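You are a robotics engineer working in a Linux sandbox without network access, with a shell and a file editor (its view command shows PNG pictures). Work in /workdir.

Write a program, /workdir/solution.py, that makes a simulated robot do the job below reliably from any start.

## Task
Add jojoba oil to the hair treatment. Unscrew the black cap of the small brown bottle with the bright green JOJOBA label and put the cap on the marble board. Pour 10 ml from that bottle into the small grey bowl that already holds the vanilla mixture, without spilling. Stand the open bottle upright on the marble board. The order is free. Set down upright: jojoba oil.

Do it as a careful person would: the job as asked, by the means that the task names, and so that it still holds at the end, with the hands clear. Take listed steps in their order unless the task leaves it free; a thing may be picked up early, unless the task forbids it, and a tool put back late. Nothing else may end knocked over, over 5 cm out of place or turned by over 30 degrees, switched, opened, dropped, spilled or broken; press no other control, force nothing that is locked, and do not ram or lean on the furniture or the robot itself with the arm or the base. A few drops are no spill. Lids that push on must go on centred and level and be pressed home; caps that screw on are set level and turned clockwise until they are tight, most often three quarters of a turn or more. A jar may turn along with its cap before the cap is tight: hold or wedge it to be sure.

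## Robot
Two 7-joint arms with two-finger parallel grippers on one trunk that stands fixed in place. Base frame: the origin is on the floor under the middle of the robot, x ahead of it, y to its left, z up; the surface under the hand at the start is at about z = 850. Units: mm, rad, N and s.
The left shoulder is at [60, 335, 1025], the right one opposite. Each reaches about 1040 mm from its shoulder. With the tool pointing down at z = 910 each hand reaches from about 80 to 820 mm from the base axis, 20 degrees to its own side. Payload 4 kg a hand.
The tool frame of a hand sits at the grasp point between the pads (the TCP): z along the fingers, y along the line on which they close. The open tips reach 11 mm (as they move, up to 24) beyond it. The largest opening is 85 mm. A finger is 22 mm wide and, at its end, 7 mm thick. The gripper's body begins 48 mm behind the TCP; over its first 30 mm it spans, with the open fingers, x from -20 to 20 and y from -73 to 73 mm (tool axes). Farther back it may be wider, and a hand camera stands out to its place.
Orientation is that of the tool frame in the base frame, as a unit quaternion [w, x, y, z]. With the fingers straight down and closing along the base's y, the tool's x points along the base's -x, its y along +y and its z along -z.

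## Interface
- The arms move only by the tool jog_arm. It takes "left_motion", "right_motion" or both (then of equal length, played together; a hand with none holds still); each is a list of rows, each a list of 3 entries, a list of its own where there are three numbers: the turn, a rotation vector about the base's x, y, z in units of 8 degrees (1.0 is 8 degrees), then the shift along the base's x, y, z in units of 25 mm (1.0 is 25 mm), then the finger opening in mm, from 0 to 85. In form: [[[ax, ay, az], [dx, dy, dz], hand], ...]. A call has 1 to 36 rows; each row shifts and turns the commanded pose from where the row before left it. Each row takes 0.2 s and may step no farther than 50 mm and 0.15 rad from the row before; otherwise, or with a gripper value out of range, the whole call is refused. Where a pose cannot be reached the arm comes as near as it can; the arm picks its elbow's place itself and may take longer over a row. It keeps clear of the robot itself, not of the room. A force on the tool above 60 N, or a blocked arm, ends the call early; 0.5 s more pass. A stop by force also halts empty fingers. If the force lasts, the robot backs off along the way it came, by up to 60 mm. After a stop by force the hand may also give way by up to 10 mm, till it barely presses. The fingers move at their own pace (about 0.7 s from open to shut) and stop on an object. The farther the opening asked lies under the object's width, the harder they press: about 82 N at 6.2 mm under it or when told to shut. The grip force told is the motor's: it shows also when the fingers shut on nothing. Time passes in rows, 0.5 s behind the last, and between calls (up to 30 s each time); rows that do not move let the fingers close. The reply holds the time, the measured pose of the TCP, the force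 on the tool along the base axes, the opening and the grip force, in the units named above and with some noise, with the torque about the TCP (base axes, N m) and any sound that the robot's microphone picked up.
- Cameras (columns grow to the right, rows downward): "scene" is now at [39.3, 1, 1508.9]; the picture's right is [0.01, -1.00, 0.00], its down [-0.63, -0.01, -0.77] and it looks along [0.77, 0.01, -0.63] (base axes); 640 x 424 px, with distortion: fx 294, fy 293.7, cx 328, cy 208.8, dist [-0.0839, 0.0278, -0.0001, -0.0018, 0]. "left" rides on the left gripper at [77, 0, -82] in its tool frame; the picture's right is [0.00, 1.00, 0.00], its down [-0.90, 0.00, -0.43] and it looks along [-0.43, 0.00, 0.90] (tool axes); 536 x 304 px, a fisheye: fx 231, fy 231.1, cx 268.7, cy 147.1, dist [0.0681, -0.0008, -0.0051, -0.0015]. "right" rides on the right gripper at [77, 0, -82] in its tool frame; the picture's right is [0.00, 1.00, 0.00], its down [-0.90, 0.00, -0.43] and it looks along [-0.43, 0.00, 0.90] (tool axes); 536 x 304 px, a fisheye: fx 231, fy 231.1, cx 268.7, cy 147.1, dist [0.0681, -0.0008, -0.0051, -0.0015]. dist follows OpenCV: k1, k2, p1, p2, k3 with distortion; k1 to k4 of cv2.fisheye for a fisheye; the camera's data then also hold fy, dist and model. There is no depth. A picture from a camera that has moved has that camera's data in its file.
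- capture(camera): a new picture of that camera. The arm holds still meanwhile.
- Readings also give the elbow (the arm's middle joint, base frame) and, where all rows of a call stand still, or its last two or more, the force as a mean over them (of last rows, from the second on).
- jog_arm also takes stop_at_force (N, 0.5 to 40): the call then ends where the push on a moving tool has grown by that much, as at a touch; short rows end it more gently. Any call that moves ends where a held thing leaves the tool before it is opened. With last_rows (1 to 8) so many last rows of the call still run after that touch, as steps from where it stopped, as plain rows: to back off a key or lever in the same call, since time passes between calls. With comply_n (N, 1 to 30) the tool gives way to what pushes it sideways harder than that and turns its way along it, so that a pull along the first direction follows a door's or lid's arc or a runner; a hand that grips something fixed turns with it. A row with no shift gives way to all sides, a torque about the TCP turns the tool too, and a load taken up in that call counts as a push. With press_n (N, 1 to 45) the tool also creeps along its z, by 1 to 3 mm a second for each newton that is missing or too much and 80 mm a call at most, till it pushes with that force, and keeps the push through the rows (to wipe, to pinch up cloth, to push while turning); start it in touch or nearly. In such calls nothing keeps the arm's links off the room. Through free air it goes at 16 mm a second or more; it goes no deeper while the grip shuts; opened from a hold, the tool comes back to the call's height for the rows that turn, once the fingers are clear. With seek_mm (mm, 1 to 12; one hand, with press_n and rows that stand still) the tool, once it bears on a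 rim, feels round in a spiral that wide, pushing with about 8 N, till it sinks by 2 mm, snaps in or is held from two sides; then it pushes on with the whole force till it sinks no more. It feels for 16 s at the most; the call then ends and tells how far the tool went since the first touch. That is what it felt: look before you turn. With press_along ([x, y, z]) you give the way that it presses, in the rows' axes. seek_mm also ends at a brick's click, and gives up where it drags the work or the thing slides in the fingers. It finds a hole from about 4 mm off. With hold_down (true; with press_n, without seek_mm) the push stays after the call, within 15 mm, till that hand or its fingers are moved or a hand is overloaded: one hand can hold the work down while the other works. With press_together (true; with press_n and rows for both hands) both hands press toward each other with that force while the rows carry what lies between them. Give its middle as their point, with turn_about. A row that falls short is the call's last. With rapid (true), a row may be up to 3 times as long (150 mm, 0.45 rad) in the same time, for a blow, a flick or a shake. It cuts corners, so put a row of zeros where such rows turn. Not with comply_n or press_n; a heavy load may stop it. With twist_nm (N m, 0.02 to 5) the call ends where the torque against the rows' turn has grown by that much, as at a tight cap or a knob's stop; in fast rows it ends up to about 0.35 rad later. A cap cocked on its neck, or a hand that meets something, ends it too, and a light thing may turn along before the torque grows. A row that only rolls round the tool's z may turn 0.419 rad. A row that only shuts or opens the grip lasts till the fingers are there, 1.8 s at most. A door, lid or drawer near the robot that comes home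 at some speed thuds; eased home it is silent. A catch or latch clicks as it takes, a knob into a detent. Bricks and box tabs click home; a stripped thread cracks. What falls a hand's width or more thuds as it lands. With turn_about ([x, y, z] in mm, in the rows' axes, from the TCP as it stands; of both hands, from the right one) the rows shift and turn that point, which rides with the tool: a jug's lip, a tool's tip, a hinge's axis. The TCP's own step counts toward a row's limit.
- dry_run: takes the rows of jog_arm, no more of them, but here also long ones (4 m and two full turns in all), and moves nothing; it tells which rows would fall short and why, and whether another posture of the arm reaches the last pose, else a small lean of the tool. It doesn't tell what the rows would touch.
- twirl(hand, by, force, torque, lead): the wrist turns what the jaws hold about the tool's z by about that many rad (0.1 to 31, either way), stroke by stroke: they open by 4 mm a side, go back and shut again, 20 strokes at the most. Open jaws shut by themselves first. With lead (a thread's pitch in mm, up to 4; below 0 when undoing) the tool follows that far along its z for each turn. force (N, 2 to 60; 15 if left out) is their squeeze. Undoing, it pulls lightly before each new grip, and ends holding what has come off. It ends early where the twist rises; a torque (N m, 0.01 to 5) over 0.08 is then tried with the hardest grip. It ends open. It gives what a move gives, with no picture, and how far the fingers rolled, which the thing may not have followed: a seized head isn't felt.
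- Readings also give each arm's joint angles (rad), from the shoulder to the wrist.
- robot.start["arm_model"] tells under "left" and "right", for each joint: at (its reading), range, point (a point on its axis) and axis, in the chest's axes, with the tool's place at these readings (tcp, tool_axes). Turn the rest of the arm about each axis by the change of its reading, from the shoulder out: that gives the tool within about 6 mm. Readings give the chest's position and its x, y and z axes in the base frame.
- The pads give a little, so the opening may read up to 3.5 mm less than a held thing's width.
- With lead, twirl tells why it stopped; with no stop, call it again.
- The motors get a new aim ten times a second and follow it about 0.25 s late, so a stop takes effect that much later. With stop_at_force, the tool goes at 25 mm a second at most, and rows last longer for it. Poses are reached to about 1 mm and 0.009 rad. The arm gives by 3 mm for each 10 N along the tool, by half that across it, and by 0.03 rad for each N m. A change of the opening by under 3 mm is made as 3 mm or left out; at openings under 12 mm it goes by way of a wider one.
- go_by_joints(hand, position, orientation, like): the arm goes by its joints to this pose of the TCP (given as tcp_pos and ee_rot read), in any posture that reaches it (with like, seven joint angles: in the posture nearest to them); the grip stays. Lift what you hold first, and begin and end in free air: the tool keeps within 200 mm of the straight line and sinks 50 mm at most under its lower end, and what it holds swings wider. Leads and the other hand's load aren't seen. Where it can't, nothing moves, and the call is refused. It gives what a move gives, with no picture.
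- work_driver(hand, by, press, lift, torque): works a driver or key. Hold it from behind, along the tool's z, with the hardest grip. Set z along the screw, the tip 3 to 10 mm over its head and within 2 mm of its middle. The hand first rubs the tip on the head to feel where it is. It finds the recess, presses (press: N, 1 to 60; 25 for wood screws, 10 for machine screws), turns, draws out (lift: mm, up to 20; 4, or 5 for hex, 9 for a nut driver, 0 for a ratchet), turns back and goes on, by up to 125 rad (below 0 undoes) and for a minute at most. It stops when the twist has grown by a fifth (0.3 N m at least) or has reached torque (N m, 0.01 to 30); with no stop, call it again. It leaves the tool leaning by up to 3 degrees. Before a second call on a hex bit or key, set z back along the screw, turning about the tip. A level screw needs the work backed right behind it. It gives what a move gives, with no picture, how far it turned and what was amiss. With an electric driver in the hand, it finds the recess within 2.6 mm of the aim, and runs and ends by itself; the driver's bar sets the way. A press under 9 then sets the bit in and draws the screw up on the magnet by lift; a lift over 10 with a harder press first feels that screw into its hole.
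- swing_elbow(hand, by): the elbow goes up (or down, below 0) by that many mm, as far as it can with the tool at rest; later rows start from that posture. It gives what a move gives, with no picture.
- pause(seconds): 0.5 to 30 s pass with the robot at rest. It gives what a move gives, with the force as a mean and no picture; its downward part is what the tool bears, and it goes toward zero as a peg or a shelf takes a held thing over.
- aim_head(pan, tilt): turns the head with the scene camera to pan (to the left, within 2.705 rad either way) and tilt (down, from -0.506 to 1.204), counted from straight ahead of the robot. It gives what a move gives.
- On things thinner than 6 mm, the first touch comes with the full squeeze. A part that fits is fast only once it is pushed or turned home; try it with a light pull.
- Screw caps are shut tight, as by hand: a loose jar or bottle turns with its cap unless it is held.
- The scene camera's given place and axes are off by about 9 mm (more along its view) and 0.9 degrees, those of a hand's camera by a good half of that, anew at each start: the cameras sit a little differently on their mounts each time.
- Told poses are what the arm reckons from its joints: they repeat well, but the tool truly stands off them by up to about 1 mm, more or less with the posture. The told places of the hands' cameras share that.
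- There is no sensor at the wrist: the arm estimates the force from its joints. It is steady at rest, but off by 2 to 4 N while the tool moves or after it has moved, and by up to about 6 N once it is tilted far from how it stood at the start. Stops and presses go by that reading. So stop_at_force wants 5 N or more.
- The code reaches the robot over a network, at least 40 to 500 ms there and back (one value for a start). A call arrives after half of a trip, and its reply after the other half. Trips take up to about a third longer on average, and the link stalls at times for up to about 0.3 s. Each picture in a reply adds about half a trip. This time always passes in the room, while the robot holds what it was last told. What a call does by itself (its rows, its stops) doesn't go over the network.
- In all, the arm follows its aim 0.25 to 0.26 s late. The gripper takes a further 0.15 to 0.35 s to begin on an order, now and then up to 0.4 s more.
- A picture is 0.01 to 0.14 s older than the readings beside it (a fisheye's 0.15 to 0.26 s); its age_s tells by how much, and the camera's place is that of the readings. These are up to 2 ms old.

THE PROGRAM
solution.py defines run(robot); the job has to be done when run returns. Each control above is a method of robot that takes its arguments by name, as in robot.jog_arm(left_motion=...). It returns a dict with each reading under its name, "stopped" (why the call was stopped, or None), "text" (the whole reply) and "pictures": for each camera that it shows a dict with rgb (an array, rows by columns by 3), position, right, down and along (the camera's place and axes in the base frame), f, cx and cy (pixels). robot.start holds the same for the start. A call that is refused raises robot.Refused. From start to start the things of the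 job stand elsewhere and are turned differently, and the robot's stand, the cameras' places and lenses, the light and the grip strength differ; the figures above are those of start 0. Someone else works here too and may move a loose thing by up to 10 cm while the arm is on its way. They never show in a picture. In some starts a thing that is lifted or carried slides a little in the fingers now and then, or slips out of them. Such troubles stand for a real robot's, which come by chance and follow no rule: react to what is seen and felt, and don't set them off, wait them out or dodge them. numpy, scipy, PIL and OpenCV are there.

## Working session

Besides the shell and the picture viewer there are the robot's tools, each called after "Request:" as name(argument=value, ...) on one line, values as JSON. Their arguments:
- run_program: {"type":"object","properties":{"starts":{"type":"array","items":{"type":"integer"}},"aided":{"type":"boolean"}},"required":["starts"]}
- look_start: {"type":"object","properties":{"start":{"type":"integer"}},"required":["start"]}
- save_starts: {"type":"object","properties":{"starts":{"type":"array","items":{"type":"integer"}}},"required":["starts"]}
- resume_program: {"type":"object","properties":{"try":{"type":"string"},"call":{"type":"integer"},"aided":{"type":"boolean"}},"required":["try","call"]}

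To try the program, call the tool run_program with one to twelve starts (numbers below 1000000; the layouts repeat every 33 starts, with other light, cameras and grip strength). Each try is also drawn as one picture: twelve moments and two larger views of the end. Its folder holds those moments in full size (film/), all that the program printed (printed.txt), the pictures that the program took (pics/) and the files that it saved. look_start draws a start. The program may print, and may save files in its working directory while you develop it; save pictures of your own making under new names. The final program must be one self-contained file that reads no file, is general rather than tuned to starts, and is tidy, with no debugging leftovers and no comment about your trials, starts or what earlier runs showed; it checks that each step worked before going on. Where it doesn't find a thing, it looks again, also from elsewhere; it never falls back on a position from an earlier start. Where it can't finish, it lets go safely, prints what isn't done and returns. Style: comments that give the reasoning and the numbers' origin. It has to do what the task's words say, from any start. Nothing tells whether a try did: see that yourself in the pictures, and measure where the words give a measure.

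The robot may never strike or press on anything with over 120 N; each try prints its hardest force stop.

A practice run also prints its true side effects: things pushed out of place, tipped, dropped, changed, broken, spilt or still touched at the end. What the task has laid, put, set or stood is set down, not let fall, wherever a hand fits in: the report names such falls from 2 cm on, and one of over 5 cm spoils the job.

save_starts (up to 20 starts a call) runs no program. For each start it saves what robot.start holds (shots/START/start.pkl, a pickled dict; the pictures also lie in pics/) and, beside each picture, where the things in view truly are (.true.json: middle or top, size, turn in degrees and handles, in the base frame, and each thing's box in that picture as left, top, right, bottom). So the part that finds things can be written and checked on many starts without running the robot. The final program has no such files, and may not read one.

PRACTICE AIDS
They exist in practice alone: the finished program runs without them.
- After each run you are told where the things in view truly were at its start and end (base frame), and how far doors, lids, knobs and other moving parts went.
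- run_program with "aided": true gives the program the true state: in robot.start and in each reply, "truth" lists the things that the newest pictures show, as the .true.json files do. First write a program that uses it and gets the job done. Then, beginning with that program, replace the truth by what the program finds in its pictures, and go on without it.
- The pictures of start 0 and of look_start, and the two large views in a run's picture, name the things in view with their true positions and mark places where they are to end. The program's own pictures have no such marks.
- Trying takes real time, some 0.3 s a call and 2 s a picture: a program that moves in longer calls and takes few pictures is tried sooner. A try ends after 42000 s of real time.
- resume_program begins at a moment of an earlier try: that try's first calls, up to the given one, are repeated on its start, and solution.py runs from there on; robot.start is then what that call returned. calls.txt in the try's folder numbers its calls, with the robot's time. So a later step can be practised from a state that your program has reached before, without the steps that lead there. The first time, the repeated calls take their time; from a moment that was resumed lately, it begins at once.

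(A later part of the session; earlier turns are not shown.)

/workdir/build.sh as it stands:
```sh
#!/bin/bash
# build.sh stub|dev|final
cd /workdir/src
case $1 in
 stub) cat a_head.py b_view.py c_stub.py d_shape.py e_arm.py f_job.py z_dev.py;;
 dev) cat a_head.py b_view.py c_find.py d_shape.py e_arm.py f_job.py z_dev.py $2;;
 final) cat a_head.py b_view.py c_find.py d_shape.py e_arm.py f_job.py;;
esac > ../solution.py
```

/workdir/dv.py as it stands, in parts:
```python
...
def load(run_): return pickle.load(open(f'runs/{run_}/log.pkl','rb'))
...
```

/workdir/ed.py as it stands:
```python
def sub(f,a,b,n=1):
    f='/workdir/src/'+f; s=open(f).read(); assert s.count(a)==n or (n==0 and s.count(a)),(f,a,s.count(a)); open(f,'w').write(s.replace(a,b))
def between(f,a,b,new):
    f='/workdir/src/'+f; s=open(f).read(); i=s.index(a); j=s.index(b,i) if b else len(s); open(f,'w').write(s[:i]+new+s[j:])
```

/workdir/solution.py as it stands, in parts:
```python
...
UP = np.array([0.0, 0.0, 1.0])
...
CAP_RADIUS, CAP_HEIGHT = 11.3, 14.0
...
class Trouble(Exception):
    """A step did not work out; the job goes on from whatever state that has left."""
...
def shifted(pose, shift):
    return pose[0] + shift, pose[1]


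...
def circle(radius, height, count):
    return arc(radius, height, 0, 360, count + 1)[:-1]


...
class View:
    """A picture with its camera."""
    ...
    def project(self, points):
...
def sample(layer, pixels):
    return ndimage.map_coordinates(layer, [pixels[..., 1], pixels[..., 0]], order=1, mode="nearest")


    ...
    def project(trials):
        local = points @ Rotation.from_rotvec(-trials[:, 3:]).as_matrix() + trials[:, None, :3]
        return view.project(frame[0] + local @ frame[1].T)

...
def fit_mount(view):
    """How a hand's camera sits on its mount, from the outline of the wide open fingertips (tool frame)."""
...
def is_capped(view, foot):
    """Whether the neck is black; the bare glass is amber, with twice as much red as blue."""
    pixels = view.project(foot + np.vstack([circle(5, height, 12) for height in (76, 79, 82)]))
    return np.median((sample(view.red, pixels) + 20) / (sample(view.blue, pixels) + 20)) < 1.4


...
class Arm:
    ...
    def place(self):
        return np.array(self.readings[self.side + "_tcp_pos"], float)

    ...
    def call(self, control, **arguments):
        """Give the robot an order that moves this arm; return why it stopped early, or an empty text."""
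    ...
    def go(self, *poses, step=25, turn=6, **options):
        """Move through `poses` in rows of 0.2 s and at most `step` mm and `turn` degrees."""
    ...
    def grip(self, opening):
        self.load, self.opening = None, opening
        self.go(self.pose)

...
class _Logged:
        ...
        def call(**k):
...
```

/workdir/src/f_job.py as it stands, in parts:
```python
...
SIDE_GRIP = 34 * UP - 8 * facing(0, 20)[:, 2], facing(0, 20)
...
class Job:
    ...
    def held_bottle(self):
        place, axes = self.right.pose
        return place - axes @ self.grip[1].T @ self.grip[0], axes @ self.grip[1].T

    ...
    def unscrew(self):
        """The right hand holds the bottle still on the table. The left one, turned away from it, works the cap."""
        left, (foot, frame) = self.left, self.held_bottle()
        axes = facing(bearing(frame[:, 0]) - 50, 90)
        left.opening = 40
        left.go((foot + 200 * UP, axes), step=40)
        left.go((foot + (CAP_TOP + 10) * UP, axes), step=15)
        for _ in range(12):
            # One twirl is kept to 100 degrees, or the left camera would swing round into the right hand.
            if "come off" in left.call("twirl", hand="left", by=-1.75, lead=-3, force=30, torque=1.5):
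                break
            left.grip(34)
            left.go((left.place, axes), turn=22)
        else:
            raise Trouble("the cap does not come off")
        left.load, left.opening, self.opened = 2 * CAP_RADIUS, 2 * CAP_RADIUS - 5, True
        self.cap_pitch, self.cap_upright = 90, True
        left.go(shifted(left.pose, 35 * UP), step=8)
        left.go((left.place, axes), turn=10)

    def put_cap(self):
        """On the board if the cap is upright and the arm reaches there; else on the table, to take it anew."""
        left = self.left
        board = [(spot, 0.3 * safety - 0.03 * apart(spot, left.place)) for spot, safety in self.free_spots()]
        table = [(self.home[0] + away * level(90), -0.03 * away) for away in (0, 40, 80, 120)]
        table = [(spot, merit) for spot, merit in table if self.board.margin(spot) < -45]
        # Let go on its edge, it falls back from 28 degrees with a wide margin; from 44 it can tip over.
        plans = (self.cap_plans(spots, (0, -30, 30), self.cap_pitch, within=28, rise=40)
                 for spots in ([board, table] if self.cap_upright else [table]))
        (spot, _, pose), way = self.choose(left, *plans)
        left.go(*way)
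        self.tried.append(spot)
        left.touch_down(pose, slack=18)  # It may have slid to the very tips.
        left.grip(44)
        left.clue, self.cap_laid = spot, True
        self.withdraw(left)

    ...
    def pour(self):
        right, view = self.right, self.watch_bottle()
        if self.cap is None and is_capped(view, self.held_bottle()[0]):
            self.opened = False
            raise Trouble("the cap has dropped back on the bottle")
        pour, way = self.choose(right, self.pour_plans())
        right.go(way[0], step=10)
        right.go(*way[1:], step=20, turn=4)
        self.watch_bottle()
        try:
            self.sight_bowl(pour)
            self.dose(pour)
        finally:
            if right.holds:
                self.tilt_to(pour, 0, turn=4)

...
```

Request:
run_program(starts=[73,66,78,79,80,81,82,83])

```text
start 73: the program ran to its end; ended at 248 s after 98 calls; force stops 0; side effects: none; picture: runs/024_start73/film.png
truly, at the start (base frame, mm): jojoba oil bottle middle [500.0, 80.0, 891.0], turned -90.0 degrees; marble board middle [791.0, -182.0, 859.0], turned -61.0 degrees; small mixing bowl middle [746.0, -212.0, 886.0], turned -61.0 degrees; bottle cap middle [500.0, 80.0, 928.0], turned -90.0 degrees; funnel middle [761.0, -320.0, 963.0], turned -72.0 degrees; cobalt dropper bottle middle [759.0, -315.0, 907.0], turned -61.0 degrees
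truly, at the end (base frame, mm): jojoba oil bottle middle [805.0, -93.0, 909.0], turned -118.0 degrees; marble board middle [791.0, -182.0, 859.0], turned -61.0 degrees; small mixing bowl middle [746.0, -212.0, 886.0], turned -61.0 degrees; bottle cap middle [675.0, 340.0, 940.0], turned -72.0 degrees; vanilla extract bottle middle [675.0, 340.0, 897.0], turned -72.0 degrees; bottle cap middle [730.0, 430.0, 925.0], turned -78.0 degrees; funnel middle [761.0, -320.0, 963.0], turned -72.0 degrees; teaspoon measure middle [658.0, -535.0, 852.0], turned -8.0 degrees; peppermint oil bottle middle [695.0, 515.0, 889.0], turned -65.0 degrees; rosemary oil bottle middle [730.0, 430.0, 889.0], turned -78.0 degrees; right table drawer middle [508.0, -450.0, 751.0], slid to 0.0 (shut 0.0, open 320.0); half-teaspoon measure middle [654.0, -587.0, 852.0], turned -2.0 degrees; left table drawer middle [509.0, 250.0, 751.0], slid to 0.0 (shut 0.0, open 320.0); cobalt dropper bottle middle [759.0, -315.0, 907.0], turned -61.0 degrees
truly, parts that move: left bulb wall of the serum bottle slides from 0 (shut) to 4 (open) mm: -0 at the start, -0 to -0 on the way, -0 at the end; left table drawer slides from 0 (shut) to 320 (open) mm: 0 at the start, 0 to 0 on the way, 0 at the end; right bulb wall of the serum bottle slides from 0 (shut) to 4 (open) mm: -0 at the start, -0 to -0 on the way, -0 at the end; right bulb wall of the blue bottle slides from 0 (shut) to 4 (open) mm: -0 at the start, -0 to -0 on the way, -0 at the end; right table drawer slides from 0 (shut) to 320 (open) mm: 0 at the start, 0 to 0 on the way, 0 at the end; left bulb wall of the blue bottle slides from 0 (shut) to 4 (open) mm: -0 at the start, -0 to -0 on the way, -0 at the end
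The puddle shows 9.2 ml of oil.
All is done.
oil [0.2, 9.2] end 89.4 regrips -1 dry 0 refused 0 pitches [70]

start 66: the program ran to its end; ended at 252 s after 99 calls; force stops 0; side effects: none; picture: runs/024_start66/film.png
truly, at the start (base frame, mm): jojoba oil bottle middle [500.0, 130.0, 891.0], turned -90.0 degrees; marble board middle [781.0, -185.0, 859.0], turned -102.0 degrees; small mixing bowl middle [728.0, -178.0, 886.0], turned -102.0 degrees; funnel middle [668.0, -269.0, 963.0], turned -113.0 degrees; bottle cap middle [500.0, 130.0, 928.0], turned -90.0 degrees; cobalt dropper bottle middle [670.0, -264.0, 907.0], turned -102.0 degrees; right bulb wall of the blue bottle middle [694.0, -339.0, 884.0], slid to -0.0 (shut 0.0, open 4.0); tablespoon measure middle [759.0, -288.0, 871.0], turned 14.0 degrees; dropper middle [743.0, -345.0, 876.0], turned -94.0 degrees; right table drawer middle [508.0, -400.0, 751.0], slid to 0.0 (shut 0.0, open 320.0)
truly, at the end (base frame, mm): jojoba oil bottle middle [888.0, -160.0, 909.0], turned -141.0 degrees; marble board middle [781.0, -185.0, 859.0], turned -102.0 degrees; small mixing bowl middle [728.0, -178.0, 886.0], turned -102.0 degrees; bottle cap middle [675.0, 390.0, 940.0], turned -72.0 degrees; funnel middle [668.0, -269.0, 963.0], turned -113.0 degrees; vanilla extract bottle middle [675.0, 390.0, 897.0], turned -72.0 degrees; cobalt dropper bottle middle [670.0, -264.0, 907.0], turned -102.0 degrees; teaspoon measure middle [658.0, -485.0, 852.0], turned -8.0 degrees; left bulb wall of the blue bottle middle [694.0, -344.0, 884.0], slid to -0.0 (shut 0.0, open 4.0); right bulb wall of the blue bottle middle [694.0, -339.0, 884.0], slid to -0.0 (shut 0.0, open 4.0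); half-teaspoon measure middle [654.0, -537.0, 852.0], turned -2.0 degrees; bottle cap middle [730.0, 480.0, 925.0], turned -78.0 degrees; right table drawer middle [508.0, -400.0, 751.0], slid to 0.0 (shut 0.0, open 320.0); dropper middle [743.0, -345.0, 876.0], turned -94.0 degrees; left table drawer middle [509.0, 300.0, 751.0], slid to 0.0 (shut 0.0, open 320.0); rosemary oil bottle middle [730.0, 480.0, 889.0], turned -78.0 degrees
truly, parts that move: right bulb wall of the blue bottle slides from 0 (shut) to 4 (open) mm: -0 at the start, -0 to -0 on the way, -0 at the end; right table drawer slides from 0 (shut) to 320 (open) mm: 0 at the start, 0 to 0 on the way, 0 at the end; left table drawer slides from 0 (shut) to 320 (open) mm: 0 at the start, 0 to 0 on the way, 0 at the end; left bulb wall of the serum bottle slides from 0 (shut) to 4 (open) mm: -0 at the start, -0 to -0 on the way, -0 at the end; right bulb wall of the serum bottle slides from 0 (shut) to 4 (open) mm: -0 at the start, -0 to -0 on the way, -0 at the end; left bulb wall of the blue bottle slides from 0 (shut) to 4 (open) mm: -0 at the start, -0 to -0 on the way, -0 at the end
The puddle shows 10.2 ml of oil.
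All is done.
oil [0.0, 10.2] end 89.6 regrips 0 dry 0 refused 0 pitches [62]

start 78: the program ran to its end; ended at 255 s after 97 calls; force stops 0; side effects: none; picture: runs/024_start78/film.png
truly, at the start (base frame, mm): jojoba oil bottle middle [550.0, 130.0, 891.0], turned -90.0 degrees; marble board middle [659.0, -135.0, 859.0], turned 179.0 degrees; small mixing bowl middle [655.0, -81.0, 886.0], turned 179.0 degrees; funnel middle [554.0, -41.0, 963.0], turned 169.0 degrees; left bulb wall of the blue bottle middle [486.0, -81.0, 884.0], slid to -0.0 (shut 0.0, open 4.0); dropper middle [495.0, -130.0, 876.0], turned -172.0 degrees; bottle cap middle [550.0, 130.0, 928.0], turned -90.0 degrees; tablespoon measure middle [554.0, -134.0, 871.0], turned -64.0 degrees; cobalt dropper bottle middle [559.0, -42.0, 907.0], turned 179.0 degrees
truly, at the end (base frame, mm): jojoba oil bottle middle [716.0, -211.0, 909.0], turned -97.0 degrees; marble board middle [659.0, -135.0, 859.0], turned 179.0 degrees; small mixing bowl middle [655.0, -81.0, 886.0], turned 179.0 degrees; bottle cap middle [725.0, 390.0, 940.0], turned -72.0 degrees; dropper middle [495.0, -130.0, 876.0], turned -172.0 degrees; vanilla extract bottle middle [725.0, 390.0, 897.0], turned -72.0 degrees; bottle cap middle [659.0, -208.0, 875.0], turned -41.0 degrees; tablespoon measure middle [554.0, -134.0, 871.0], turned -64.0 degrees; teaspoon measure middle [708.0, -485.0, 852.0], turned -8.0 degrees; funnel middle [554.0, -41.0, 963.0], turned 169.0 degrees; left bulb wall of the blue bottle middle [486.0, -81.0, 884.0], slid to -0.0 (shut 0.0, open 4.0); right table drawer middle [558.0, -400.0, 751.0], slid to 0.0 (shut 0.0, open 320.0); right bulb wall of the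 blue bottle middle [491.0, -81.0, 884.0], slid to -0.0 (shut 0.0, open 4.0); half-teaspoon measure middle [704.0, -537.0, 852.0], turned -2.0 degrees; left table drawer middle [559.0, 300.0, 751.0], slid to 0.0 (shut 0.0, open 320.0); bottle cap middle [780.0, 480.0, 925.0], turned -78.0 degrees
truly, parts that move: left bulb wall of the blue bottle slides from 0 (shut) to 4 (open) mm: -0 at the start, -0 to -0 on the way, -0 at the end; left table drawer slides from 0 (shut) to 320 (open) mm: 0 at the start, 0 to 0 on the way, 0 at the end; left bulb wall of the serum bottle slides from 0 (shut) to 4 (open) mm: -0 at the start, -0 to -0 on the way, -0 at the end; right bulb wall of the blue bottle slides from 0 (shut) to 4 (open) mm: -0 at the start, -0 to -0 on the way, -0 at the end; right table drawer slides from 0 (shut) to 320 (open) mm: 0 at the start, 0 to 0 on the way, 0 at the end
The puddle shows 10.0 ml of oil.
All is done.
oil [0.0, 10.0] end 88.6 regrips 1 dry 0 refused 0 pitches [70]

start 79: the program ran to its end; ended at 256 s after 99 calls; force stops 0; side effects: none; picture: runs/024_start79/film.png
truly, at the start (base frame, mm): jojoba oil bottle middle [550.0, 130.0, 891.0], turned -90.0 degrees; marble board middle [628.0, -84.0, 859.0], turned -171.0 degrees; small mixing bowl middle [616.0, -32.0, 886.0], turned -171.0 degrees; funnel middle [509.0, -9.0, 963.0], turned 178.0 degrees; bottle cap middle [550.0, 130.0, 928.0], turned -90.0 degrees; dropper middle [466.0, -107.0, 876.0], turned -163.0 degrees; left bulb wall of the blue bottle middle [449.0, -60.0, 884.0], slid to -0.0 (shut 0.0, open 4.0); right bulb wall of the blue bottle middle [454.0, -59.0, 884.0], slid to -0.0 (shut 0.0, open 4.0); tablespoon measure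 middle [525.0, -101.0, 871.0], turned -55.0 degrees; cobalt dropper bottle middle [515.0, -9.0, 907.0], turned -171.0 degrees; bottle cap middle [725.0, 390.0, 940.0], turned -72.0 degrees; left table drawer middle [559.0, 300.0, 751.0], slid to 0.0 (shut 0.0, open 320.0); vanilla extract bottle middle [725.0, 390.0, 897.0], turned -72.0 degrees
truly, at the end (base frame, mm): jojoba oil bottle middle [678.0, -164.0, 909.0], turned -92.0 degrees; marble board middle [628.0, -84.0, 859.0], turned -171.0 degrees; small mixing bowl middle [616.0, -32.0, 886.0], turned -171.0 degrees; bottle cap middle [725.0, 390.0, 940.0], turned -72.0 degrees; vanilla extract bottle middle [725.0, 390.0, 897.0], turned -72.0 degrees; teaspoon measure middle [708.0, -485.0, 852.0], turned -8.0 degrees; dropper middle [466.0, -107.0, 876.0], turned -163.0 degrees; funnel middle [509.0, -9.0, 963.0], turned 178.0 degrees; right table drawer middle [558.0, -400.0, 751.0], slid to 0.0 (shut 0.0, open 320.0); tablespoon measure middle [525.0, -101.0, 871.0], turned -55.0 degrees; bottle cap middle [627.0, -147.0, 875.0], turned -52.0 degrees; half-teaspoon measure middle [704.0, -537.0, 852.0], turned -2.0 degrees; left table drawer middle [559.0, 300.0, 751.0], slid to 0.0 (shut 0.0, open 320.0); left bulb wall of the blue bottle middle [449.0, -60.0, 884.0], slid to -0.0 (shut 0.0, open 4.0); bottle cap middle [780.0, 480.0, 925.0], turned -78.0 degrees; right bulb wall of the blue bottle middle [454.0, -59.0, 884.0], slid to -0.0 (shut 0.0, open 4.0)
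truly, parts that move: left bulb wall of the blue bottle slides from 0 (shut) to 4 (open) mm: -0 at the start, -0 to -0 on the way, -0 at the end; right bulb wall of the blue bottle slides from 0 (shut) to 4 (open) mm: -0 at the start, -0 to -0 on the way, -0 at the end; left table drawer slides from 0 (shut) to 320 (open) mm: 0 at the start, 0 to 0 on the way, 0 at the end; left bulb wall of the serum bottle slides from 0 (shut) to 4 (open) mm: -0 at the start, -0 to -0 on the way, -0 at the end; right table drawer slides from 0 (shut) to 320 (open) mm: 0 at the start, 0 to 0 on the way, 0 at the end
The puddle shows 11.4 ml of oil.
All is done.
oil [0.0, 11.4] end 89.6 regrips 1 dry 0 refused 0 pitches [80]

start 80: the program ran to its end; ended at 273 s after 120 calls; force stops 0; side effects: none; picture: runs/024_start80/film.png
truly, at the start (base frame, mm): jojoba oil bottle middle [600.0, 80.0, 891.0], turned -90.0 degrees; marble board middle [956.0, -97.0, 859.0], turned -79.0 degrees; small mixing bowl middle [905.0, -111.0, 886.0], turned -79.0 degrees; bottle cap middle [600.0, 80.0, 928.0], turned -90.0 degrees; left table drawer middle [608.0, 250.0, 751.0], slid to 0.0 (shut 0.0, open 320.0); bottle cap middle [775.0, 340.0, 940.0], turned -72.0 degrees; vanilla extract bottle middle [775.0, 340.0, 897.0], turned -72.0 degrees
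truly, at the end (base frame, mm): jojoba oil bottle middle [1002.0, -2.0, 909.0], turned -79.0 degrees; marble board middle [956.0, -97.0, 859.0], turned -79.0 degrees; small mixing bowl middle [905.0, -111.0, 886.0], turned -78.0 degrees; bottle cap middle [775.0, 340.0, 940.0], turned -72.0 degrees; vanilla extract bottle middle [775.0, 340.0, 897.0], turned -72.0 degrees; right table drawer middle [608.0, -450.0, 751.0], slid to 0.0 (shut 0.0, open 320.0)
truly, parts that move: left table drawer slides from 0 (shut) to 320 (open) mm: 0 at the start, 0 to 0 on the way, 0 at the end; left bulb wall of the serum bottle slides from 0 (shut) to 4 (open) mm: -0 at the start, -0 to -0 on the way, -0 at the end; right bulb wall of the serum bottle slides from 0 (shut) to 4 (open) mm: -0 at the start, -0 to -0 on the way, -0 at the end; right bulb wall of the blue bottle slides from 0 (shut) to 4 (open) mm: -0 at the start, -0 to -0 on the way, -0 at the end; left bulb wall of the blue bottle slides from 0 (shut) to 4 (open) mm: -0 at the start, -0 to -0 on the way, -0 at the end; right table drawer slides from 0 (shut) to 320 (open) mm: 0 at the start, 0 to 0 on the way, 0 at the end
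The puddle shows 9.8 ml of oil.
All is done.
oil [0.4, 9.8] end 89.2 regrips 0 dry 0 refused 0 pitches [90, 56, 50]

start 81: the program ran to its end; ended at 176 s after 92 calls; force stops 0; side effects: none; picture: runs/024_start81/film.png
truly, at the start (base frame, mm): jojoba oil bottle middle [600.0, 30.0, 891.0], turned -90.0 degrees; marble board middle [637.0, -171.0, 859.0], turned -7.0 degrees; small mixing bowl middle [636.0, -224.0, 886.0], turned -7.0 degrees; bottle cap middle [600.0, 30.0, 928.0], turned -90.0 degrees; funnel middle [732.0, -275.0, 963.0], turned -17.0 degrees
truly, at the end (base frame, mm): jojoba oil bottle middle [607.0, 30.0, 891.0], turned -101.0 degrees; marble board middle [637.0, -171.0, 859.0], turned -7.0 degrees; small mixing bowl middle [636.0, -225.0, 886.0], turned -7.0 degrees; funnel middle [732.0, -275.0, 963.0], turned -17.0 degrees; cobalt dropper bottle middle [727.0, -274.0, 907.0], turned -7.0 degrees; bottle cap middle [775.0, 290.0, 940.0], turned -72.0 degrees; bottle cap middle [607.0, 30.0, 931.0], turned -136.0 degrees; vanilla extract bottle middle [775.0, 290.0, 897.0], turned -72.0 degrees; bottle cap middle [795.0, 465.0, 925.0], turned -65.0 degrees; dropper middle [740.0, 565.0, 898.0], turned -70.0 degrees; right table drawer middle [608.0, -500.0, 751.0], slid to 0.0 (shut 0.0, open 320.0)
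truly, parts that move: left bulb wall of the serum bottle slides from 0 (shut) to 4 (open) mm: -0 at the start, -0 to -0 on the way, -0 at the end; right bulb wall of the blue bottle slides from 0 (shut) to 4 (open) mm: -0 at the start, -0 to -0 on the way, -0 at the end; left table drawer slides from 0 (shut) to 320 (open) mm: 0 at the start, 0 to 0 on the way, 0 at the end; right bulb wall of the serum bottle slides from 0 (shut) to 4 (open) mm: -0 at the start, -0 to -0 on the way, -0 at the end; right table drawer slides from 0 (shut) to 320 (open) mm: 0 at the start, 0 to 0 on the way, 0 at the end
put_cap: the left arm stopped in row 10 (left hand): the arm was blocked; the commanded pose is now the measured one
put_cap: the left arm stopped in row 7 (left hand): the arm was blocked; the commanded pose is now the measured one
put_cap: the left arm stopped in row 6 (left hand): the arm was blocked; the commanded pose is now the measured one
put_cap: the left arm stopped in row 7 (left hand): the arm was blocked; the commanded pose is now the measured one
put_cap: there is no clear way for the left hand
set_aside: the left arm stopped in row 7 (left hand): the arm was blocked; the commanded pose is now the measured one
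Not done, or not seen to be: set the cap upright on the board, pour 10 ml, stand the bottle on the board.
oil [] end None regrips 0 dry 36 refused 0 pitches [90, 80, 90, 90]

start 82: the program ran to its end; ended at 244 s after 98 calls; force stops 0; side effects: none; picture: runs/024_start82/film.png
truly, at the start (base frame, mm): jojoba oil bottle middle [550.0, 80.0, 891.0], turned -90.0 degrees; marble board middle [807.0, -110.0, 859.0], turned -87.0 degrees; small mixing bowl middle [754.0, -118.0, 886.0], turned -87.0 degrees; bottle cap middle [550.0, 80.0, 928.0], turned -90.0 degrees; funnel middle [721.0, -222.0, 963.0], turned -97.0 degrees
truly, at the end (base frame, mm): jojoba oil bottle middle [914.0, -69.0, 909.0], turned -130.0 degrees; marble board middle [807.0, -110.0, 859.0], turned -87.0 degrees; small mixing bowl middle [754.0, -118.0, 886.0], turned -87.0 degrees; bottle cap middle [725.0, 340.0, 940.0], turned -72.0 degrees; funnel middle [721.0, -222.0, 963.0], turned -97.0 degrees; vanilla extract bottle middle [725.0, 340.0, 897.0], turned -72.0 degrees; bottle cap middle [745.0, 515.0, 925.0], turned -65.0 degrees; teaspoon measure middle [708.0, -535.0, 852.0], turned -8.0 degrees; bottle cap middle [780.0, 430.0, 925.0], turned -78.0 degrees; right table drawer middle [558.0, -450.0, 751.0], slid to 0.0 (shut 0.0, open 320.0); cobalt dropper bottle middle [721.0, -216.0, 907.0], turned -87.0 degrees; left table drawer middle [558.0, 250.0, 751.0], slid to 0.0 (shut 0.0, open 320.0); half-teaspoon measure middle [705.0, -586.0, 852.0], turned -2.0 degrees; peppermint oil bottle middle [745.0, 515.0, 889.0], turned -65.0 degrees; right bulb wall of the blue bottle middle [765.0, -282.0, 884.0], slid to -0.0 (shut 0.0, open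 4.0); rosemary oil bottle middle [780.0, 430.0, 889.0], turned -78.0 degrees
truly, parts that move: left bulb wall of the serum bottle slides from 0 (shut) to 4 (open) mm: -0 at the start, -0 to -0 on the way, -0 at the end; left table drawer slides from 0 (shut) to 320 (open) mm: 0 at the start, 0 to 0 on the way, 0 at the end; right bulb wall of the blue bottle slides from 0 (shut) to 4 (open) mm: -0 at the start, -0 to -0 on the way, -0 at the end; right bulb wall of the serum bottle slides from 0 (shut) to 4 (open) mm: -0 at the start, -0 to -0 on the way, -0 at the end; left bulb wall of the blue bottle slides from 0 (shut) to 4 (open) mm: -0 at the start, -0 to -0 on the way, -0 at the end; right table drawer slides from 0 (shut) to 320 (open) mm: 0 at the start, 0 to 0 on the way, 0 at the end
The puddle shows 9.8 ml of oil.
All is done.
oil [0.4, 9.8] end 89.2 regrips 2 dry 0 refused 0 pitches [62]

start 83: the program ran to its end; ended at 233 s after 98 calls; force stops 0; side effects: none; picture: runs/024_start83/film.png
truly, at the start (base frame, mm): jojoba oil bottle middle [500.0, 80.0, 891.0], turned -90.0 degrees; marble board middle [877.0, -8.0, 859.0], turned -88.0 degrees; small mixing bowl middle [824.0, -14.0, 886.0], turned -88.0 degrees; bottle cap middle [500.0, 80.0, 928.0], turned -90.0 degrees; bottle cap middle [675.0, 340.0, 940.0], turned -72.0 degrees
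truly, at the end (base frame, mm): jojoba oil bottle middle [933.0, 54.0, 909.0], turned -114.0 degrees; marble board middle [877.0, -8.0, 859.0], turned -88.0 degrees; small mixing bowl middle [824.0, -14.0, 886.0], turned -88.0 degrees; bottle cap middle [675.0, 340.0, 940.0], turned -72.0 degrees; vanilla extract bottle middle [675.0, 340.0, 897.0], turned -72.0 degrees; bottle cap middle [695.0, 515.0, 925.0], turned -65.0 degrees; bottle cap middle [730.0, 430.0, 925.0], turned -78.0 degrees; left bulb wall of the serum bottle middle [641.0, 612.0, 948.0], slid to -0.0 (shut 0.0, open 4.0); teaspoon measure middle [658.0, -535.0, 852.0], turned -8.0 degrees; peppermint oil bottle middle [695.0, 515.0, 889.0], turned -65.0 degrees; rosemary oil bottle middle [730.0, 430.0, 889.0], turned -78.0 degrees; dropper middle [640.0, 615.0, 898.0], turned -70.0 degrees; right table drawer middle [508.0, -450.0, 751.0], slid to 0.0 (shut 0.0, open 320.0); half-teaspoon measure middle [654.0, -587.0, 852.0], turned -2.0 degrees; left table drawer middle [509.0, 250.0, 751.0], slid to 0.0 (shut 0.0, open 320.0); hair oil bottle middle [640.0, 615.0, 889.0], turned -70.0 degrees
truly, parts that move: left bulb wall of the serum bottle slides from 0 (shut) to 4 (open) mm: -0 at the start, -0 to -0 on the way, -0 at the end; left table drawer slides from 0 (shut) to 320 (open) mm: 0 at the start, 0 to 0 on the way, 0 at the end; right bulb wall of the serum bottle slides from 0 (shut) to 4 (open) mm: -0 at the start, -0 to -0 on the way, -0 at the end; right bulb wall of the blue bottle slides from 0 (shut) to 4 (open) mm: -0 at the start, -0 to -0 on the way, -0 at the end; left bulb wall of the blue bottle slides from 0 (shut) to 4 (open) mm: -0 at the start, -0 to -0 on the way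, -0 at the end; right table drawer slides from 0 (shut) to 320 (open) mm: 0 at the start, 0 to 0 on the way, 0 at the end
The puddle shows 9.8 ml of oil.
All is done.
oil [0.2, 9.8] end 89.4 regrips 0 dry 0 refused 0 pitches [62]
```

```bash
cd /workdir && cat calls.py && python calls.py 024_start81 10 60 | cut -c1-260
```

```text
import pickle,sys,numpy as np
from scipy.spatial.transform import Rotation
L=pickle.load(open(f'runs/{sys.argv[1]}/log.pkl','rb')); a,b=int(sys.argv[2]),int(sys.argv[3])
for i,(n,t,k,r) in enumerate(L):
    if not a<=i<=b: continue
    if n in('capture','dry_run'): print(i,n[:3],t,k.get('camera','')); continue
    h='left' if 'left_motion' in k or k.get('hand')=='left' else 'right'
    w,x,y,z=r[h+'_ee_rot']; R=Rotation.from_quat([x,y,z,w]).as_matrix(); d=R[:,0]+R[:,2]
    print(i,n[:3],t,h[0],r[h+'_tcp_pos'],f"h{np.degrees(np.arctan2(d[1],d[0])):.0f} p{np.degrees(np.arcsin(-R[2,2])):.0f} w{r[h+'_gripper_width']} F{r[h+'_wrist_force']}",(r['stopped'] or '')[:60])
10 jog take_bottle r [524.5, 25.7, 977.2] h4 p20 w85.3 F[1.3, -1.6, -0.3] 
11 cap take_bottle right
12 jog take_bottle r [523.4, 25.6, 906.5] h4 p20 w85.3 F[1.9, -0.1, 0.4] 
13 cap take_bottle right
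14 jog take_bottle r [593.0, 29.8, 886.5] h4 p20 w85.3 F[1.7, -1.4, -0.6] 
15 jog take_bottle r [593.4, 29.3, 886.6] h4 p20 w33.3 F[1.9, -2.6, -0.5] 
16 cap take_bottle right
17 jog unscrew l [600.3, 30.1, 1049.6] h-46 p90 w40.0 F[-0.4, 0.3, -1.9] 
18 jog unscrew l [601.1, 31.5, 945.9] h-46 p90 w40.0 F[0.1, 1.2, 0.1] 
19 twi unscrew l [599.0, 29.0, 947.0] h54 p90 w34.1 F[1.1, -0.8, -0.7] 
20 jog unscrew l [599.0, 29.0, 946.9] h54 p90 w34.1 F[1.1, -0.9, -0.8] 
21 jog unscrew l [599.0, 29.0, 947.2] h-46 p90 w34.1 F[-0.5, 0.1, -1.3] 
22 twi unscrew l [599.6, 29.8, 948.4] h54 p90 w34.1 F[-1.1, -0.8, -1.0] 
23 jog unscrew l [599.6, 29.8, 948.5] h54 p90 w34.1 F[-1.3, -1.0, -0.9] 
24 jog unscrew l [599.3, 29.8, 947.8] h-46 p90 w34.1 F[-0.3, 0.7, -2.4] 
25 twi unscrew l [599.4, 30.0, 949.4] h54 p90 w32.8 F[1.1, -0.6, -2.3] 
26 jog unscrew l [599.4, 30.0, 949.3] h54 p90 w33.3 F[1.0, -0.2, -2.0] 
27 jog unscrew l [599.1, 29.6, 949.1] h-46 p90 w33.3 F[0.4, 0.1, -0.9] 
28 twi unscrew l [599.5, 29.9, 955.4] h55 p90 w22.1 F[0.9, 1.7, -0.6] it has come off its thread and is still held
29 jog unscrew l [600.3, 31.5, 971.7] h55 p89 w22.1 F[3.7, 2.4, -20.7] 
30 jog unscrew l [600.0, 31.8, 970.1] h-46 p89 w22.1 F[6.7, -2.1, -21.0] 
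31 dry put_cap>choose 
32 jog put_cap l [610.1, -15.9, 956.9] h-28 p82 w22.1 F[1.6, 0.3, -0.8] stopped in row 10 (left hand): the arm was blocked; the comm
33 dry put_cap>choose 
34 jog put_cap l [586.5, 0.8, 964.0] h-27 p78 w22.4 F[-0.1, -0.1, -4.8] stopped in row 7 (left hand): the arm was blocked; the comma
35 dry put_cap>choose 
36 jog put_cap l [575.1, 12.0, 972.9] h-27 p76 w22.4 F[0.7, -0.9, -3.2] stopped in row 6 (left hand): the arm was blocked; the comma
37 dry put_cap>choose 
38 jog put_cap l [565.9, 21.7, 984.4] h-26 p74 w22.4 F[-0.2, -1.7, -5.0] stopped in row 7 (left hand): the arm was blocked; the comma
39 dry put_cap>choose 
40 dry put_cap>choose 
41 dry put_cap>choose 
42 dry put_cap>choose 
43 dry put_cap>choose 
44 dry put_cap>choose 
45 dry put_cap>choose 
46 dry put_cap>choose 
47 dry put_cap>choose 
48 dry put_cap>choose 
49 dry put_cap>choose 
50 dry put_cap>choose 
51 dry put_cap>choose 
52 dry put_cap>choose 
53 dry put_cap>choose 
54 dry put_cap>choose 
55 dry put_cap>choose 
56 dry put_cap>choose 
57 dry put_cap>choose 
58 dry put_cap>choose 
59 dry put_cap>choose 
60 dry put_cap>choose 
```

View /workdir/runs/024_start81/film.png

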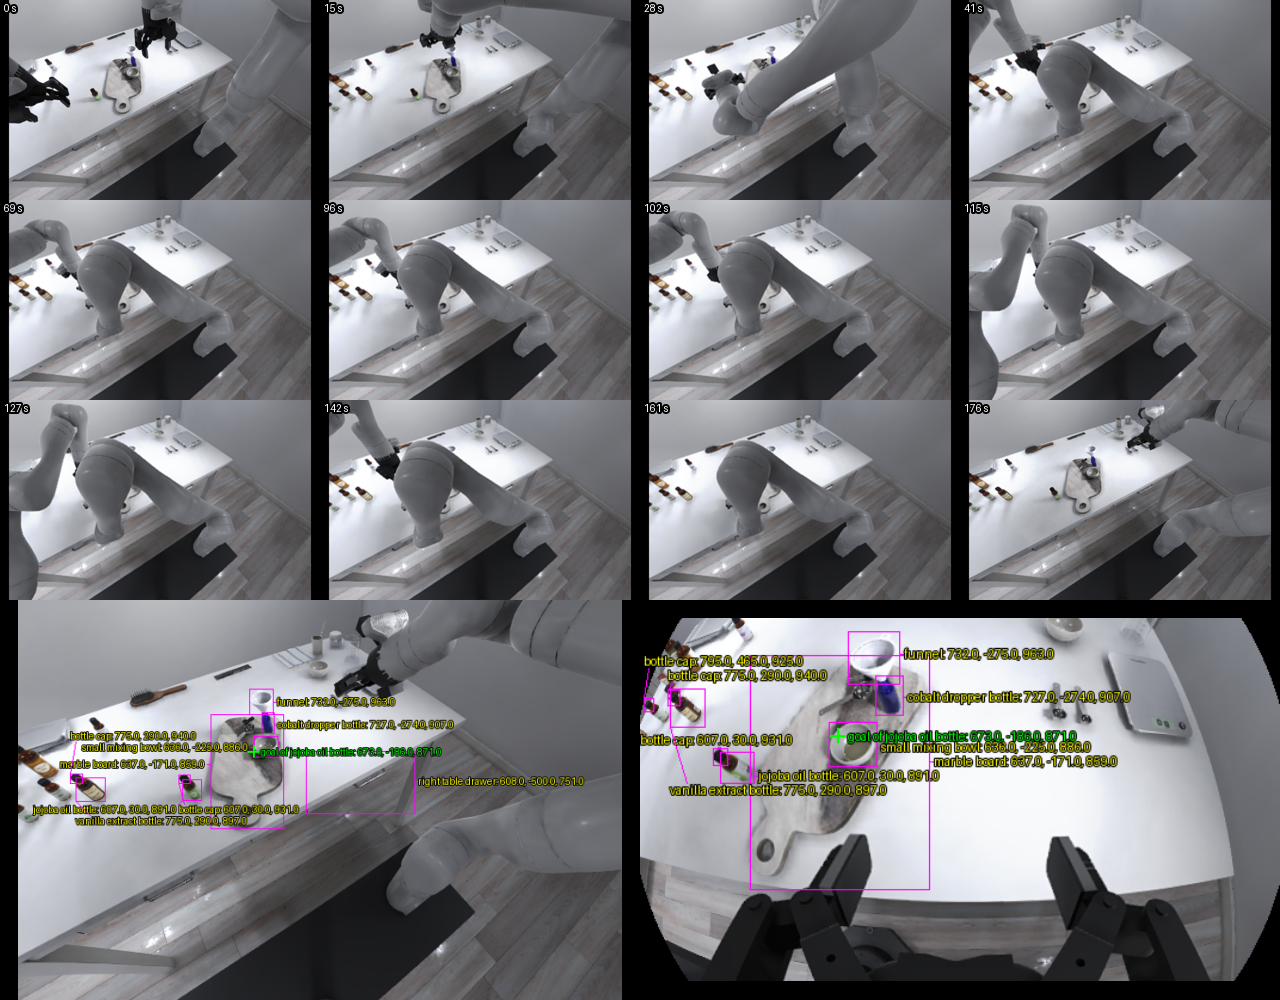

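```bash
cd /workdir && cat > t56.py <<'E'
import pickle,sys,glob,re,numpy as np
L=pickle.load(open('runs/024_start81/log.pkl','rb'))
for i in (19,22,25,28,29,30):
    n,t,k,r=L[i]; print(i,n,{a:b for a,b in k.items() if 'motion' not in a}); print('   ',r['text'].split('clock')[0][:400].replace('\n',' '), r['left_tcp_pos'], r['left_wrist_force'], r['left_wrist_torque'], r['left_grasp_force'], 'R', r['right_tcp_pos'], r['right_wrist_force'])
for d in sorted(glob.glob('runs/02[2-4]_*')):
    try: L=pickle.load(open(d+'/log.pkl','rb'))
    except Exception as e: continue
    tw=[i for i,l in enumerate(L) if l[0]=='twirl']
    if not tw: continue
    roll=[re.search(r'(-?[\d.]+) rad',L[i][3]['text']) for i in tw]
    i=tw[-1]
    print(d[5:],[m and m.group(1) for m in roll], [round(L[j][3]['left_tcp_pos'][2],1) for j in tw],'F',L[i][3]['left_wrist_force'][2],'lift',round(L[i+1][3]['left_tcp_pos'][2]-L[i][3]['left_tcp_pos'][2],1),L[i+1][3]['left_wrist_force'][2])
E
python t56.py
```

```text
19 twirl {'hand': 'left', 'by': -1.75, 'lead': -3, 'force': 30, 'torque': 1.5}
     [599.0, 29.0, 947.0] [1.1, -0.8, -0.7] [0.05, 0.29, 0.06] 0.0 R [593.1, 29.7, 886.9] [1.7, -1.7, -0.8]
22 twirl {'hand': 'left', 'by': -1.75, 'lead': -3, 'force': 30, 'torque': 1.5}
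     [599.6, 29.8, 948.4] [-1.1, -0.8, -1.0] [0.15, -0.31, 0.05] 0.0 R [593.4, 29.9, 888.2] [2.1, -1.8, -1.3]
25 twirl {'hand': 'left', 'by': -1.75, 'lead': -3, 'force': 30, 'torque': 1.5}
     [599.4, 30.0, 949.4] [1.1, -0.6, -2.3] [0.02, 0.02, -0.09] 0.1 R [593.2, 29.9, 889.3] [2.2, -1.9, -1.3]
28 twirl {'hand': 'left', 'by': -1.75, 'lead': -3, 'force': 30, 'torque': 1.5}
     [599.5, 29.9, 955.4] [0.9, 1.7, -0.6] [-0.24, 0.06, -0.07] 83.7 R [593.1, 29.8, 889.1] [1.7, -0.7, -1.9]
29 jog_arm {}
     [600.3, 31.5, 971.7] [3.7, 2.4, -20.7] [-0.24, -0.59, 0.07] 52.0 R [594.7, 32.7, 905.1] [-1.8, -1.7, 19.2]
30 jog_arm {}
     [600.0, 31.8, 970.1] [6.7, -2.1, -21.0] [0.57, -0.04, 0.14] 51.9 R [594.3, 32.6, 904.3] [-1.3, -1.0, 19.0]
022_start57 [None, None, None, None, None] [946.0, 946.9, 948.6, 949.8, 955.0] F -0.5 lift 36.1 -1.6
022_start58 [None, None, None, None, None] [945.2, 945.9, 947.0, 947.9, 953.7] F -2.3 lift 35.0 -1.9
022_start59 [None, None, None, None, None] [945.7, 947.5, 947.6, 949.4, 954.2] F -0.9 lift 35.5 -1.1
022_start60 [None, None, None, None, None] [945.0, 946.0, 946.8, 947.3, 954.1] F -0.7 lift 34.9 0.5
022_start61 [None, None, None, None, None] [946.1, 946.5, 947.9, 948.0, 954.4] F -1.9 lift 35.0 -0.8
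022_start62 [None, None, None, None, None] [945.5, 947.5, 947.9, 949.5, 954.7] F 0.1 lift 35.0 -0.6
022_start63 [None, None, None, None, None] [946.3, 946.6, 947.6, 948.6, 954.6] F -0.1 lift 34.9 -0.1
022_start64 [None, None, None, None, None] [947.1, 947.8, 948.3, 949.1, 954.6] F -4.5 lift 35.2 -3.2
022_start65 [None, None, None, None, None] [946.5, 947.1, 948.5, 949.4, 954.7] F -1.4 lift 35.4 -1.4
023_start60 [None, None, None, None, None] [946.6, 947.5, 948.5, 950.2, 955.1] F -0.6 lift 35.2 0.1
023_start67 [None, None, None, None, None] [947.8, 949.8, 950.0, 951.2, 956.7] F -0.1 lift 35.6 -0.8
023_start68 [None, None, None, None, None] [947.4, 947.4, 948.4, 949.2, 954.9] F 0.2 lift 34.6 -0.4
023_start69 [None, None, None, None, None] [947.2, 947.8, 949.1, 950.2, 955.4] F -0.2 lift 35.5 0.1
023_start70 [None, None, None, None, None] [945.6, 947.0, 947.9, 947.7, 954.5] F -0.9 lift 34.6 -0.8
023_start71 [None, None, None, None, None] [945.7, 946.0, 946.8, 947.1, 953.7] F -1.2 lift 35.2 -1.3
023_start72 [None, None, None, None, None] [947.0, 947.9, 950.5, 951.7, 957.4] F -1.7 lift 34.7 0.0
023_start74 [None, None, None, None, None] [945.5, 946.3, 948.3, 949.2, 954.4] F -0.1 lift 34.9 -0.3
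023_start75 [None, None, None, None, None] [945.3, 946.0, 946.5, 947.9, 953.9] F -2.6 lift 35.6 -2.4
023_start76 [None, None, None, None, None] [946.7, 947.0, 948.3, 949.3, 954.4] F 2.8 lift 35.9 0.9
023_start77 [None, None, None, None, None] [945.0, 946.7, 948.0, 949.1, 955.4] F 0.0 lift 35.5 -1.4
024_start66 [None, None, None, None, None] [946.5, 947.7, 948.8, 950.5, 955.9] F -1.2 lift 35.6 -2.5
024_start73 [None, None, None, None, None] [946.6, 946.8, 948.2, 948.4, 954.5] F -1.9 lift 35.2 -1.2
024_start78 [None, None, None, None, None] [945.2, 946.3, 947.6, 948.5, 953.7] F -2.9 lift 35.2 -0.9
024_start79 [None, None, None, None, None] [946.4, 946.3, 947.8, 949.0, 955.2] F -0.8 lift 34.7 1.2
024_start80 [None, None, None, None, None] [946.8, 947.9, 948.4, 949.4, 955.8] F -1.2 lift 34.9 -0.9
024_start81 [None, None, None, None] [947.0, 948.4, 949.4, 955.4] F -0.6 lift 16.3 -20.7
024_start82 [None, None, None, None, None] [946.4, 947.3, 948.1, 949.2, 955.6] F -1.5 lift 35.5 -1.6
024_start83 [None, None, None, None, None] [946.9, 948.1, 949.7, 950.6, 955.7] F -3.4 lift 35.5 -2.5
```

```bash
cd /workdir && cat > tmp/e.py <<'E'
from ed import *
between('f_job.py','''            if "come off" in left.call("twirl"''','''    def put_cap(self):''','''            stopped = left.call("twirl", hand="left", by=-1.75, lead=-3, force=30, torque=1.5)
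            if "come off" in stopped and self.lift_cap():
                left.go((left.place, axes), turn=10)
                return
            left.grip(34)
            left.go((left.place, axes), turn=22)
        raise Trouble("the cap does not come off")

    def lift_cap(self):
        """Whether the cap lifts freely. To a twirl, a slide in the fingers feels like the end of the thread."""
        left, seat = self.left, self.left.pose
        left.load, left.opening = 2 * CAP_RADIUS, 2 * CAP_RADIUS - 5
        self.opened, self.cap_pitch, self.cap_upright = True, 90, True
        left.go(shifted(seat, 35 * UP), step=3, stop_at_force=8)
        self.opened = left.place[2] > seat[0][2] + 30
        if not self.opened:
            left.go(seat, step=3)
        return self.opened

''')
sub('f_job.py','''        if self.cap is None and is_capped(view, self.held_bottle()[0]):
            self.opened = False
            raise Trouble("the cap has dropped back on the bottle")''','''        if not self.cap_laid and is_capped(view, self.held_bottle()[0]):
            self.opened, self.cap = False, None
            raise Trouble("the cap has stayed on the bottle")''')
E
PYTHONPATH=. python tmp/e.py && ./build.sh dev && cat > t57.py <<'E'
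import pickle,glob,numpy as np
from solution import *
def ratio(view,foot):
    px=view.project(foot+np.vstack([circle(5,h,12) for h in (76,79,82)]))
    return np.median((sample(view.red,px)+20)/(sample(view.blue,px)+20))
C,O=[],[]
for d in sorted(glob.glob('runs/02[2-4]_*')):
    try: L=pickle.load(open(d+'/log.pkl','rb')); N=pickle.load(open(d+'/notes.pkl','rb'))
    except Exception: continue
    mount=fit_mount(View(L[0][3]['pictures']['right']))[0]
    g=[n[2] for n in N if n[1]=='note_grip']; grip=g[0] if g else SIDE_GRIP
    def at(i):
        r=L[i][3]; w,x,y,z=r['right_ee_rot']; R=Rotation.from_quat([x,y,z,w]).as_matrix()
        return ratio(View(r['pictures']['right'],mount), np.array(r['right_tcp_pos'])-R@grip[1].T@grip[0])
    a=[i for i,l in enumerate(L) if l[0]=='capture' and l[1]=='take_bottle']; b=[i for i,l in enumerate(L) if l[0]=='capture' and l[1]=='pour>watch_bottle']
    if a and b: C.append(at(a[-1])); O.append(at(b[0]))
print(np.sort(C).round(2)); print(np.sort(O).round(2))
E
python t57.py
```

```text
Traceback (most recent call last):
  File "/workdir/t57.py", line 16, in <module>
    if a and b: C.append(at(a[-1])); O.append(at(b[0]))
                         ~~^^^^^^^
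  File "/workdir/t57.py", line 13, in at
    r=L[i][3]; w,x,y,z=r['right_ee_rot']; R=Rotation.from_quat([x,y,z,w]).as_matrix()
                       ~^^^^^^^^^^^^^^^^
KeyError: 'right_ee_rot'
```

Request:
run_program(starts=[81])

```text
start 81: the program ran to its end; ended at 263 s after 96 calls; force stops 0; side effects: none; picture: runs/025_start81/film.png
truly, at the start (base frame, mm): jojoba oil bottle middle [600.0, 30.0, 891.0], turned -90.0 degrees; marble board middle [637.0, -171.0, 859.0], turned -7.0 degrees; small mixing bowl middle [636.0, -224.0, 886.0], turned -7.0 degrees; bottle cap middle [600.0, 30.0, 928.0], turned -90.0 degrees; funnel middle [732.0, -275.0, 963.0], turned -17.0 degrees
truly, at the end (base frame, mm): jojoba oil bottle middle [576.0, -125.0, 909.0], turned -75.0 degrees; marble board middle [637.0, -171.0, 859.0], turned -7.0 degrees; small mixing bowl middle [636.0, -224.0, 886.0], turned -7.0 degrees; funnel middle [732.0, -275.0, 963.0], turned -17.0 degrees; cobalt dropper bottle middle [727.0, -273.0, 907.0], turned -7.0 degrees; bottle cap middle [775.0, 290.0, 940.0], turned -72.0 degrees; vanilla extract bottle middle [775.0, 290.0, 897.0], turned -72.0 degrees; bottle cap middle [795.0, 465.0, 925.0], turned -65.0 degrees; right table drawer middle [608.0, -500.0, 751.0], slid to 0.0 (shut 0.0, open 320.0)
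truly, parts that move: left bulb wall of the serum bottle slides from 0 (shut) to 4 (open) mm: -0 at the start, -0 to -0 on the way, -0 at the end; right bulb wall of the blue bottle slides from 0 (shut) to 4 (open) mm: -0 at the start, -0 to -0 on the way, -0 at the end; left table drawer slides from 0 (shut) to 320 (open) mm: 0 at the start, 0 to 0 on the way, 0 at the end; right bulb wall of the serum bottle slides from 0 (shut) to 4 (open) mm: -0 at the start, -0 to -0 on the way, -0 at the end; right table drawer slides from 0 (shut) to 320 (open) mm: 0 at the start, 0 to 0 on the way, 0 at the end
The puddle shows 10.0 ml of oil.
All is done.
oil [0.2, 10.0] end 88.4 regrips 0 dry 0 refused 0 pitches [90]
```

```bash
cd /workdir && python calls.py 025_start81 17 45 | cut -c1-200; sed -i 's/r=L\[i\]\[3\]; w,x,y,z=r\[/p=L[i][3]; r=next(L[j][3] for j in range(i,-1,-1) if "right_ee_rot" in L[j][3]); w,x,y,z=r[/; s/View(r\[.pictures.\]/View(p["pictures"]/' t57.py && python t57.py
```

```text
17 jog unscrew l [600.8, 31.9, 1049.8] h-46 p89 w40.3 F[-0.4, 0.5, 0.2] 
18 jog unscrew l [601.2, 32.1, 944.9] h-46 p90 w40.3 F[-1.3, -0.8, -1.5] 
19 twi unscrew l [599.4, 30.6, 947.1] h54 p89 w34.1 F[1.2, 0.3, -1.1] 
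20 jog unscrew l [599.4, 30.7, 947.0] h54 p89 w34.1 F[1.1, 0.3, -1.2] 
21 jog unscrew l [599.5, 30.7, 946.8] h-46 p90 w34.1 F[-0.3, -0.8, -0.8] 
22 twi unscrew l [599.4, 30.9, 948.1] h54 p90 w34.1 F[1.1, 0.0, -1.1] 
23 jog unscrew l [599.4, 30.9, 948.0] h54 p90 w34.1 F[1.0, 0.0, -1.0] 
24 jog unscrew l [599.6, 30.8, 947.6] h-46 p90 w34.1 F[-0.2, -0.4, -0.5] 
25 twi unscrew l [599.3, 31.2, 949.4] h55 p90 w34.1 F[-0.1, -0.5, -1.9] 
26 jog unscrew l [599.3, 31.2, 949.4] h55 p90 w34.1 F[-0.3, -0.5, -1.9] 
27 jog unscrew l [599.6, 31.1, 948.9] h-46 p90 w34.1 F[0.6, -0.8, -1.0] 
28 twi unscrew l [599.4, 31.3, 949.8] h54 p90 w34.1 F[-0.2, 0.7, -1.8] 
29 jog unscrew l [599.4, 31.3, 949.7] h54 p90 w34.1 F[-0.4, 0.4, -1.7] 
30 jog unscrew l [599.4, 31.0, 949.9] h-46 p90 w34.1 F[0.5, 1.3, -0.6] 
31 twi unscrew l [598.9, 31.6, 956.1] h54 p90 w22.4 F[0.9, 0.0, -2.0] it has come off its thread and is still held
32 jog unscrew>lift_cap l [598.7, 31.6, 991.2] h54 p90 w22.4 F[0.5, -1.5, -3.0] 
33 jog unscrew l [598.8, 31.8, 990.8] h-46 p90 w22.4 F[-0.6, -0.6, -2.1] 
34 dry put_cap>choose 
35 jog put_cap l [606.4, -79.6, 933.4] h-38 p90 w22.4 F[-0.7, -0.9, -1.2] 
36 jog put_cap>touch_down l [606.4, -79.3, 915.1] h-37 p90 w22.4 F[0.2, -1.6, -0.9] 
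37 jog put_cap>touch_down l [606.1, -78.7, 892.3] h-37 p90 w22.4 F[-1.2, -0.8, -1.1] stopped in row 29 (left hand): the force on the tool changed
38 jog put_cap l [606.2, -78.8, 892.2] h-37 p90 w43.9 F[-0.5, -1.2, -2.0] 
39 jog put_cap>withdraw l [606.2, -78.8, 892.3] h-37 p90 w72.0 F[-0.5, -1.1, -2.0] 
40 jog put_cap>withdraw>rise l [606.3, -79.0, 952.7] h-37 p90 w72.0 F[-0.5, 0.1, -1.1] 
41 jog put_cap>withdraw>rise l [544.7, -31.7, 1110.2] h-37 p90 w72.0 F[0.2, -0.4, -1.3] 
42 jog put_cap>withdraw>rise l [544.6, -31.9, 1110.3] h-37 p90 w85.3 F[0.3, -1.0, -1.0] 
43 go_ put_cap>withdraw>look_down_on_cap l [606.0, -79.3, 1110.5] h-37 p48 w85.3 F[0.9, 1.7, -1.7] 
44 cap put_cap>withdraw>look_down_on_cap left
45 go_ put_cap>withdraw l [429.3, 360.0, 1149.8] h-50 p90 w85.3 F[-0.9, -0.8, -1.0] 
[0.93 0.96 0.96 0.96 0.97 0.97 0.97 0.97 0.97 0.98 0.98 0.98 0.98 0.98
 0.98 0.98 0.98 0.98 0.99 0.99 0.99 0.99 0.99 0.99 1.   1.   1.  ]
[1.81 1.81 1.95 2.02 2.05 2.09 2.16 2.17 2.17 2.21 2.22 2.22 2.24 2.25
 2.26 2.27 2.29 2.29 2.31 2.32 2.33 2.35 2.36 2.41 2.42 2.43 2.59]
```

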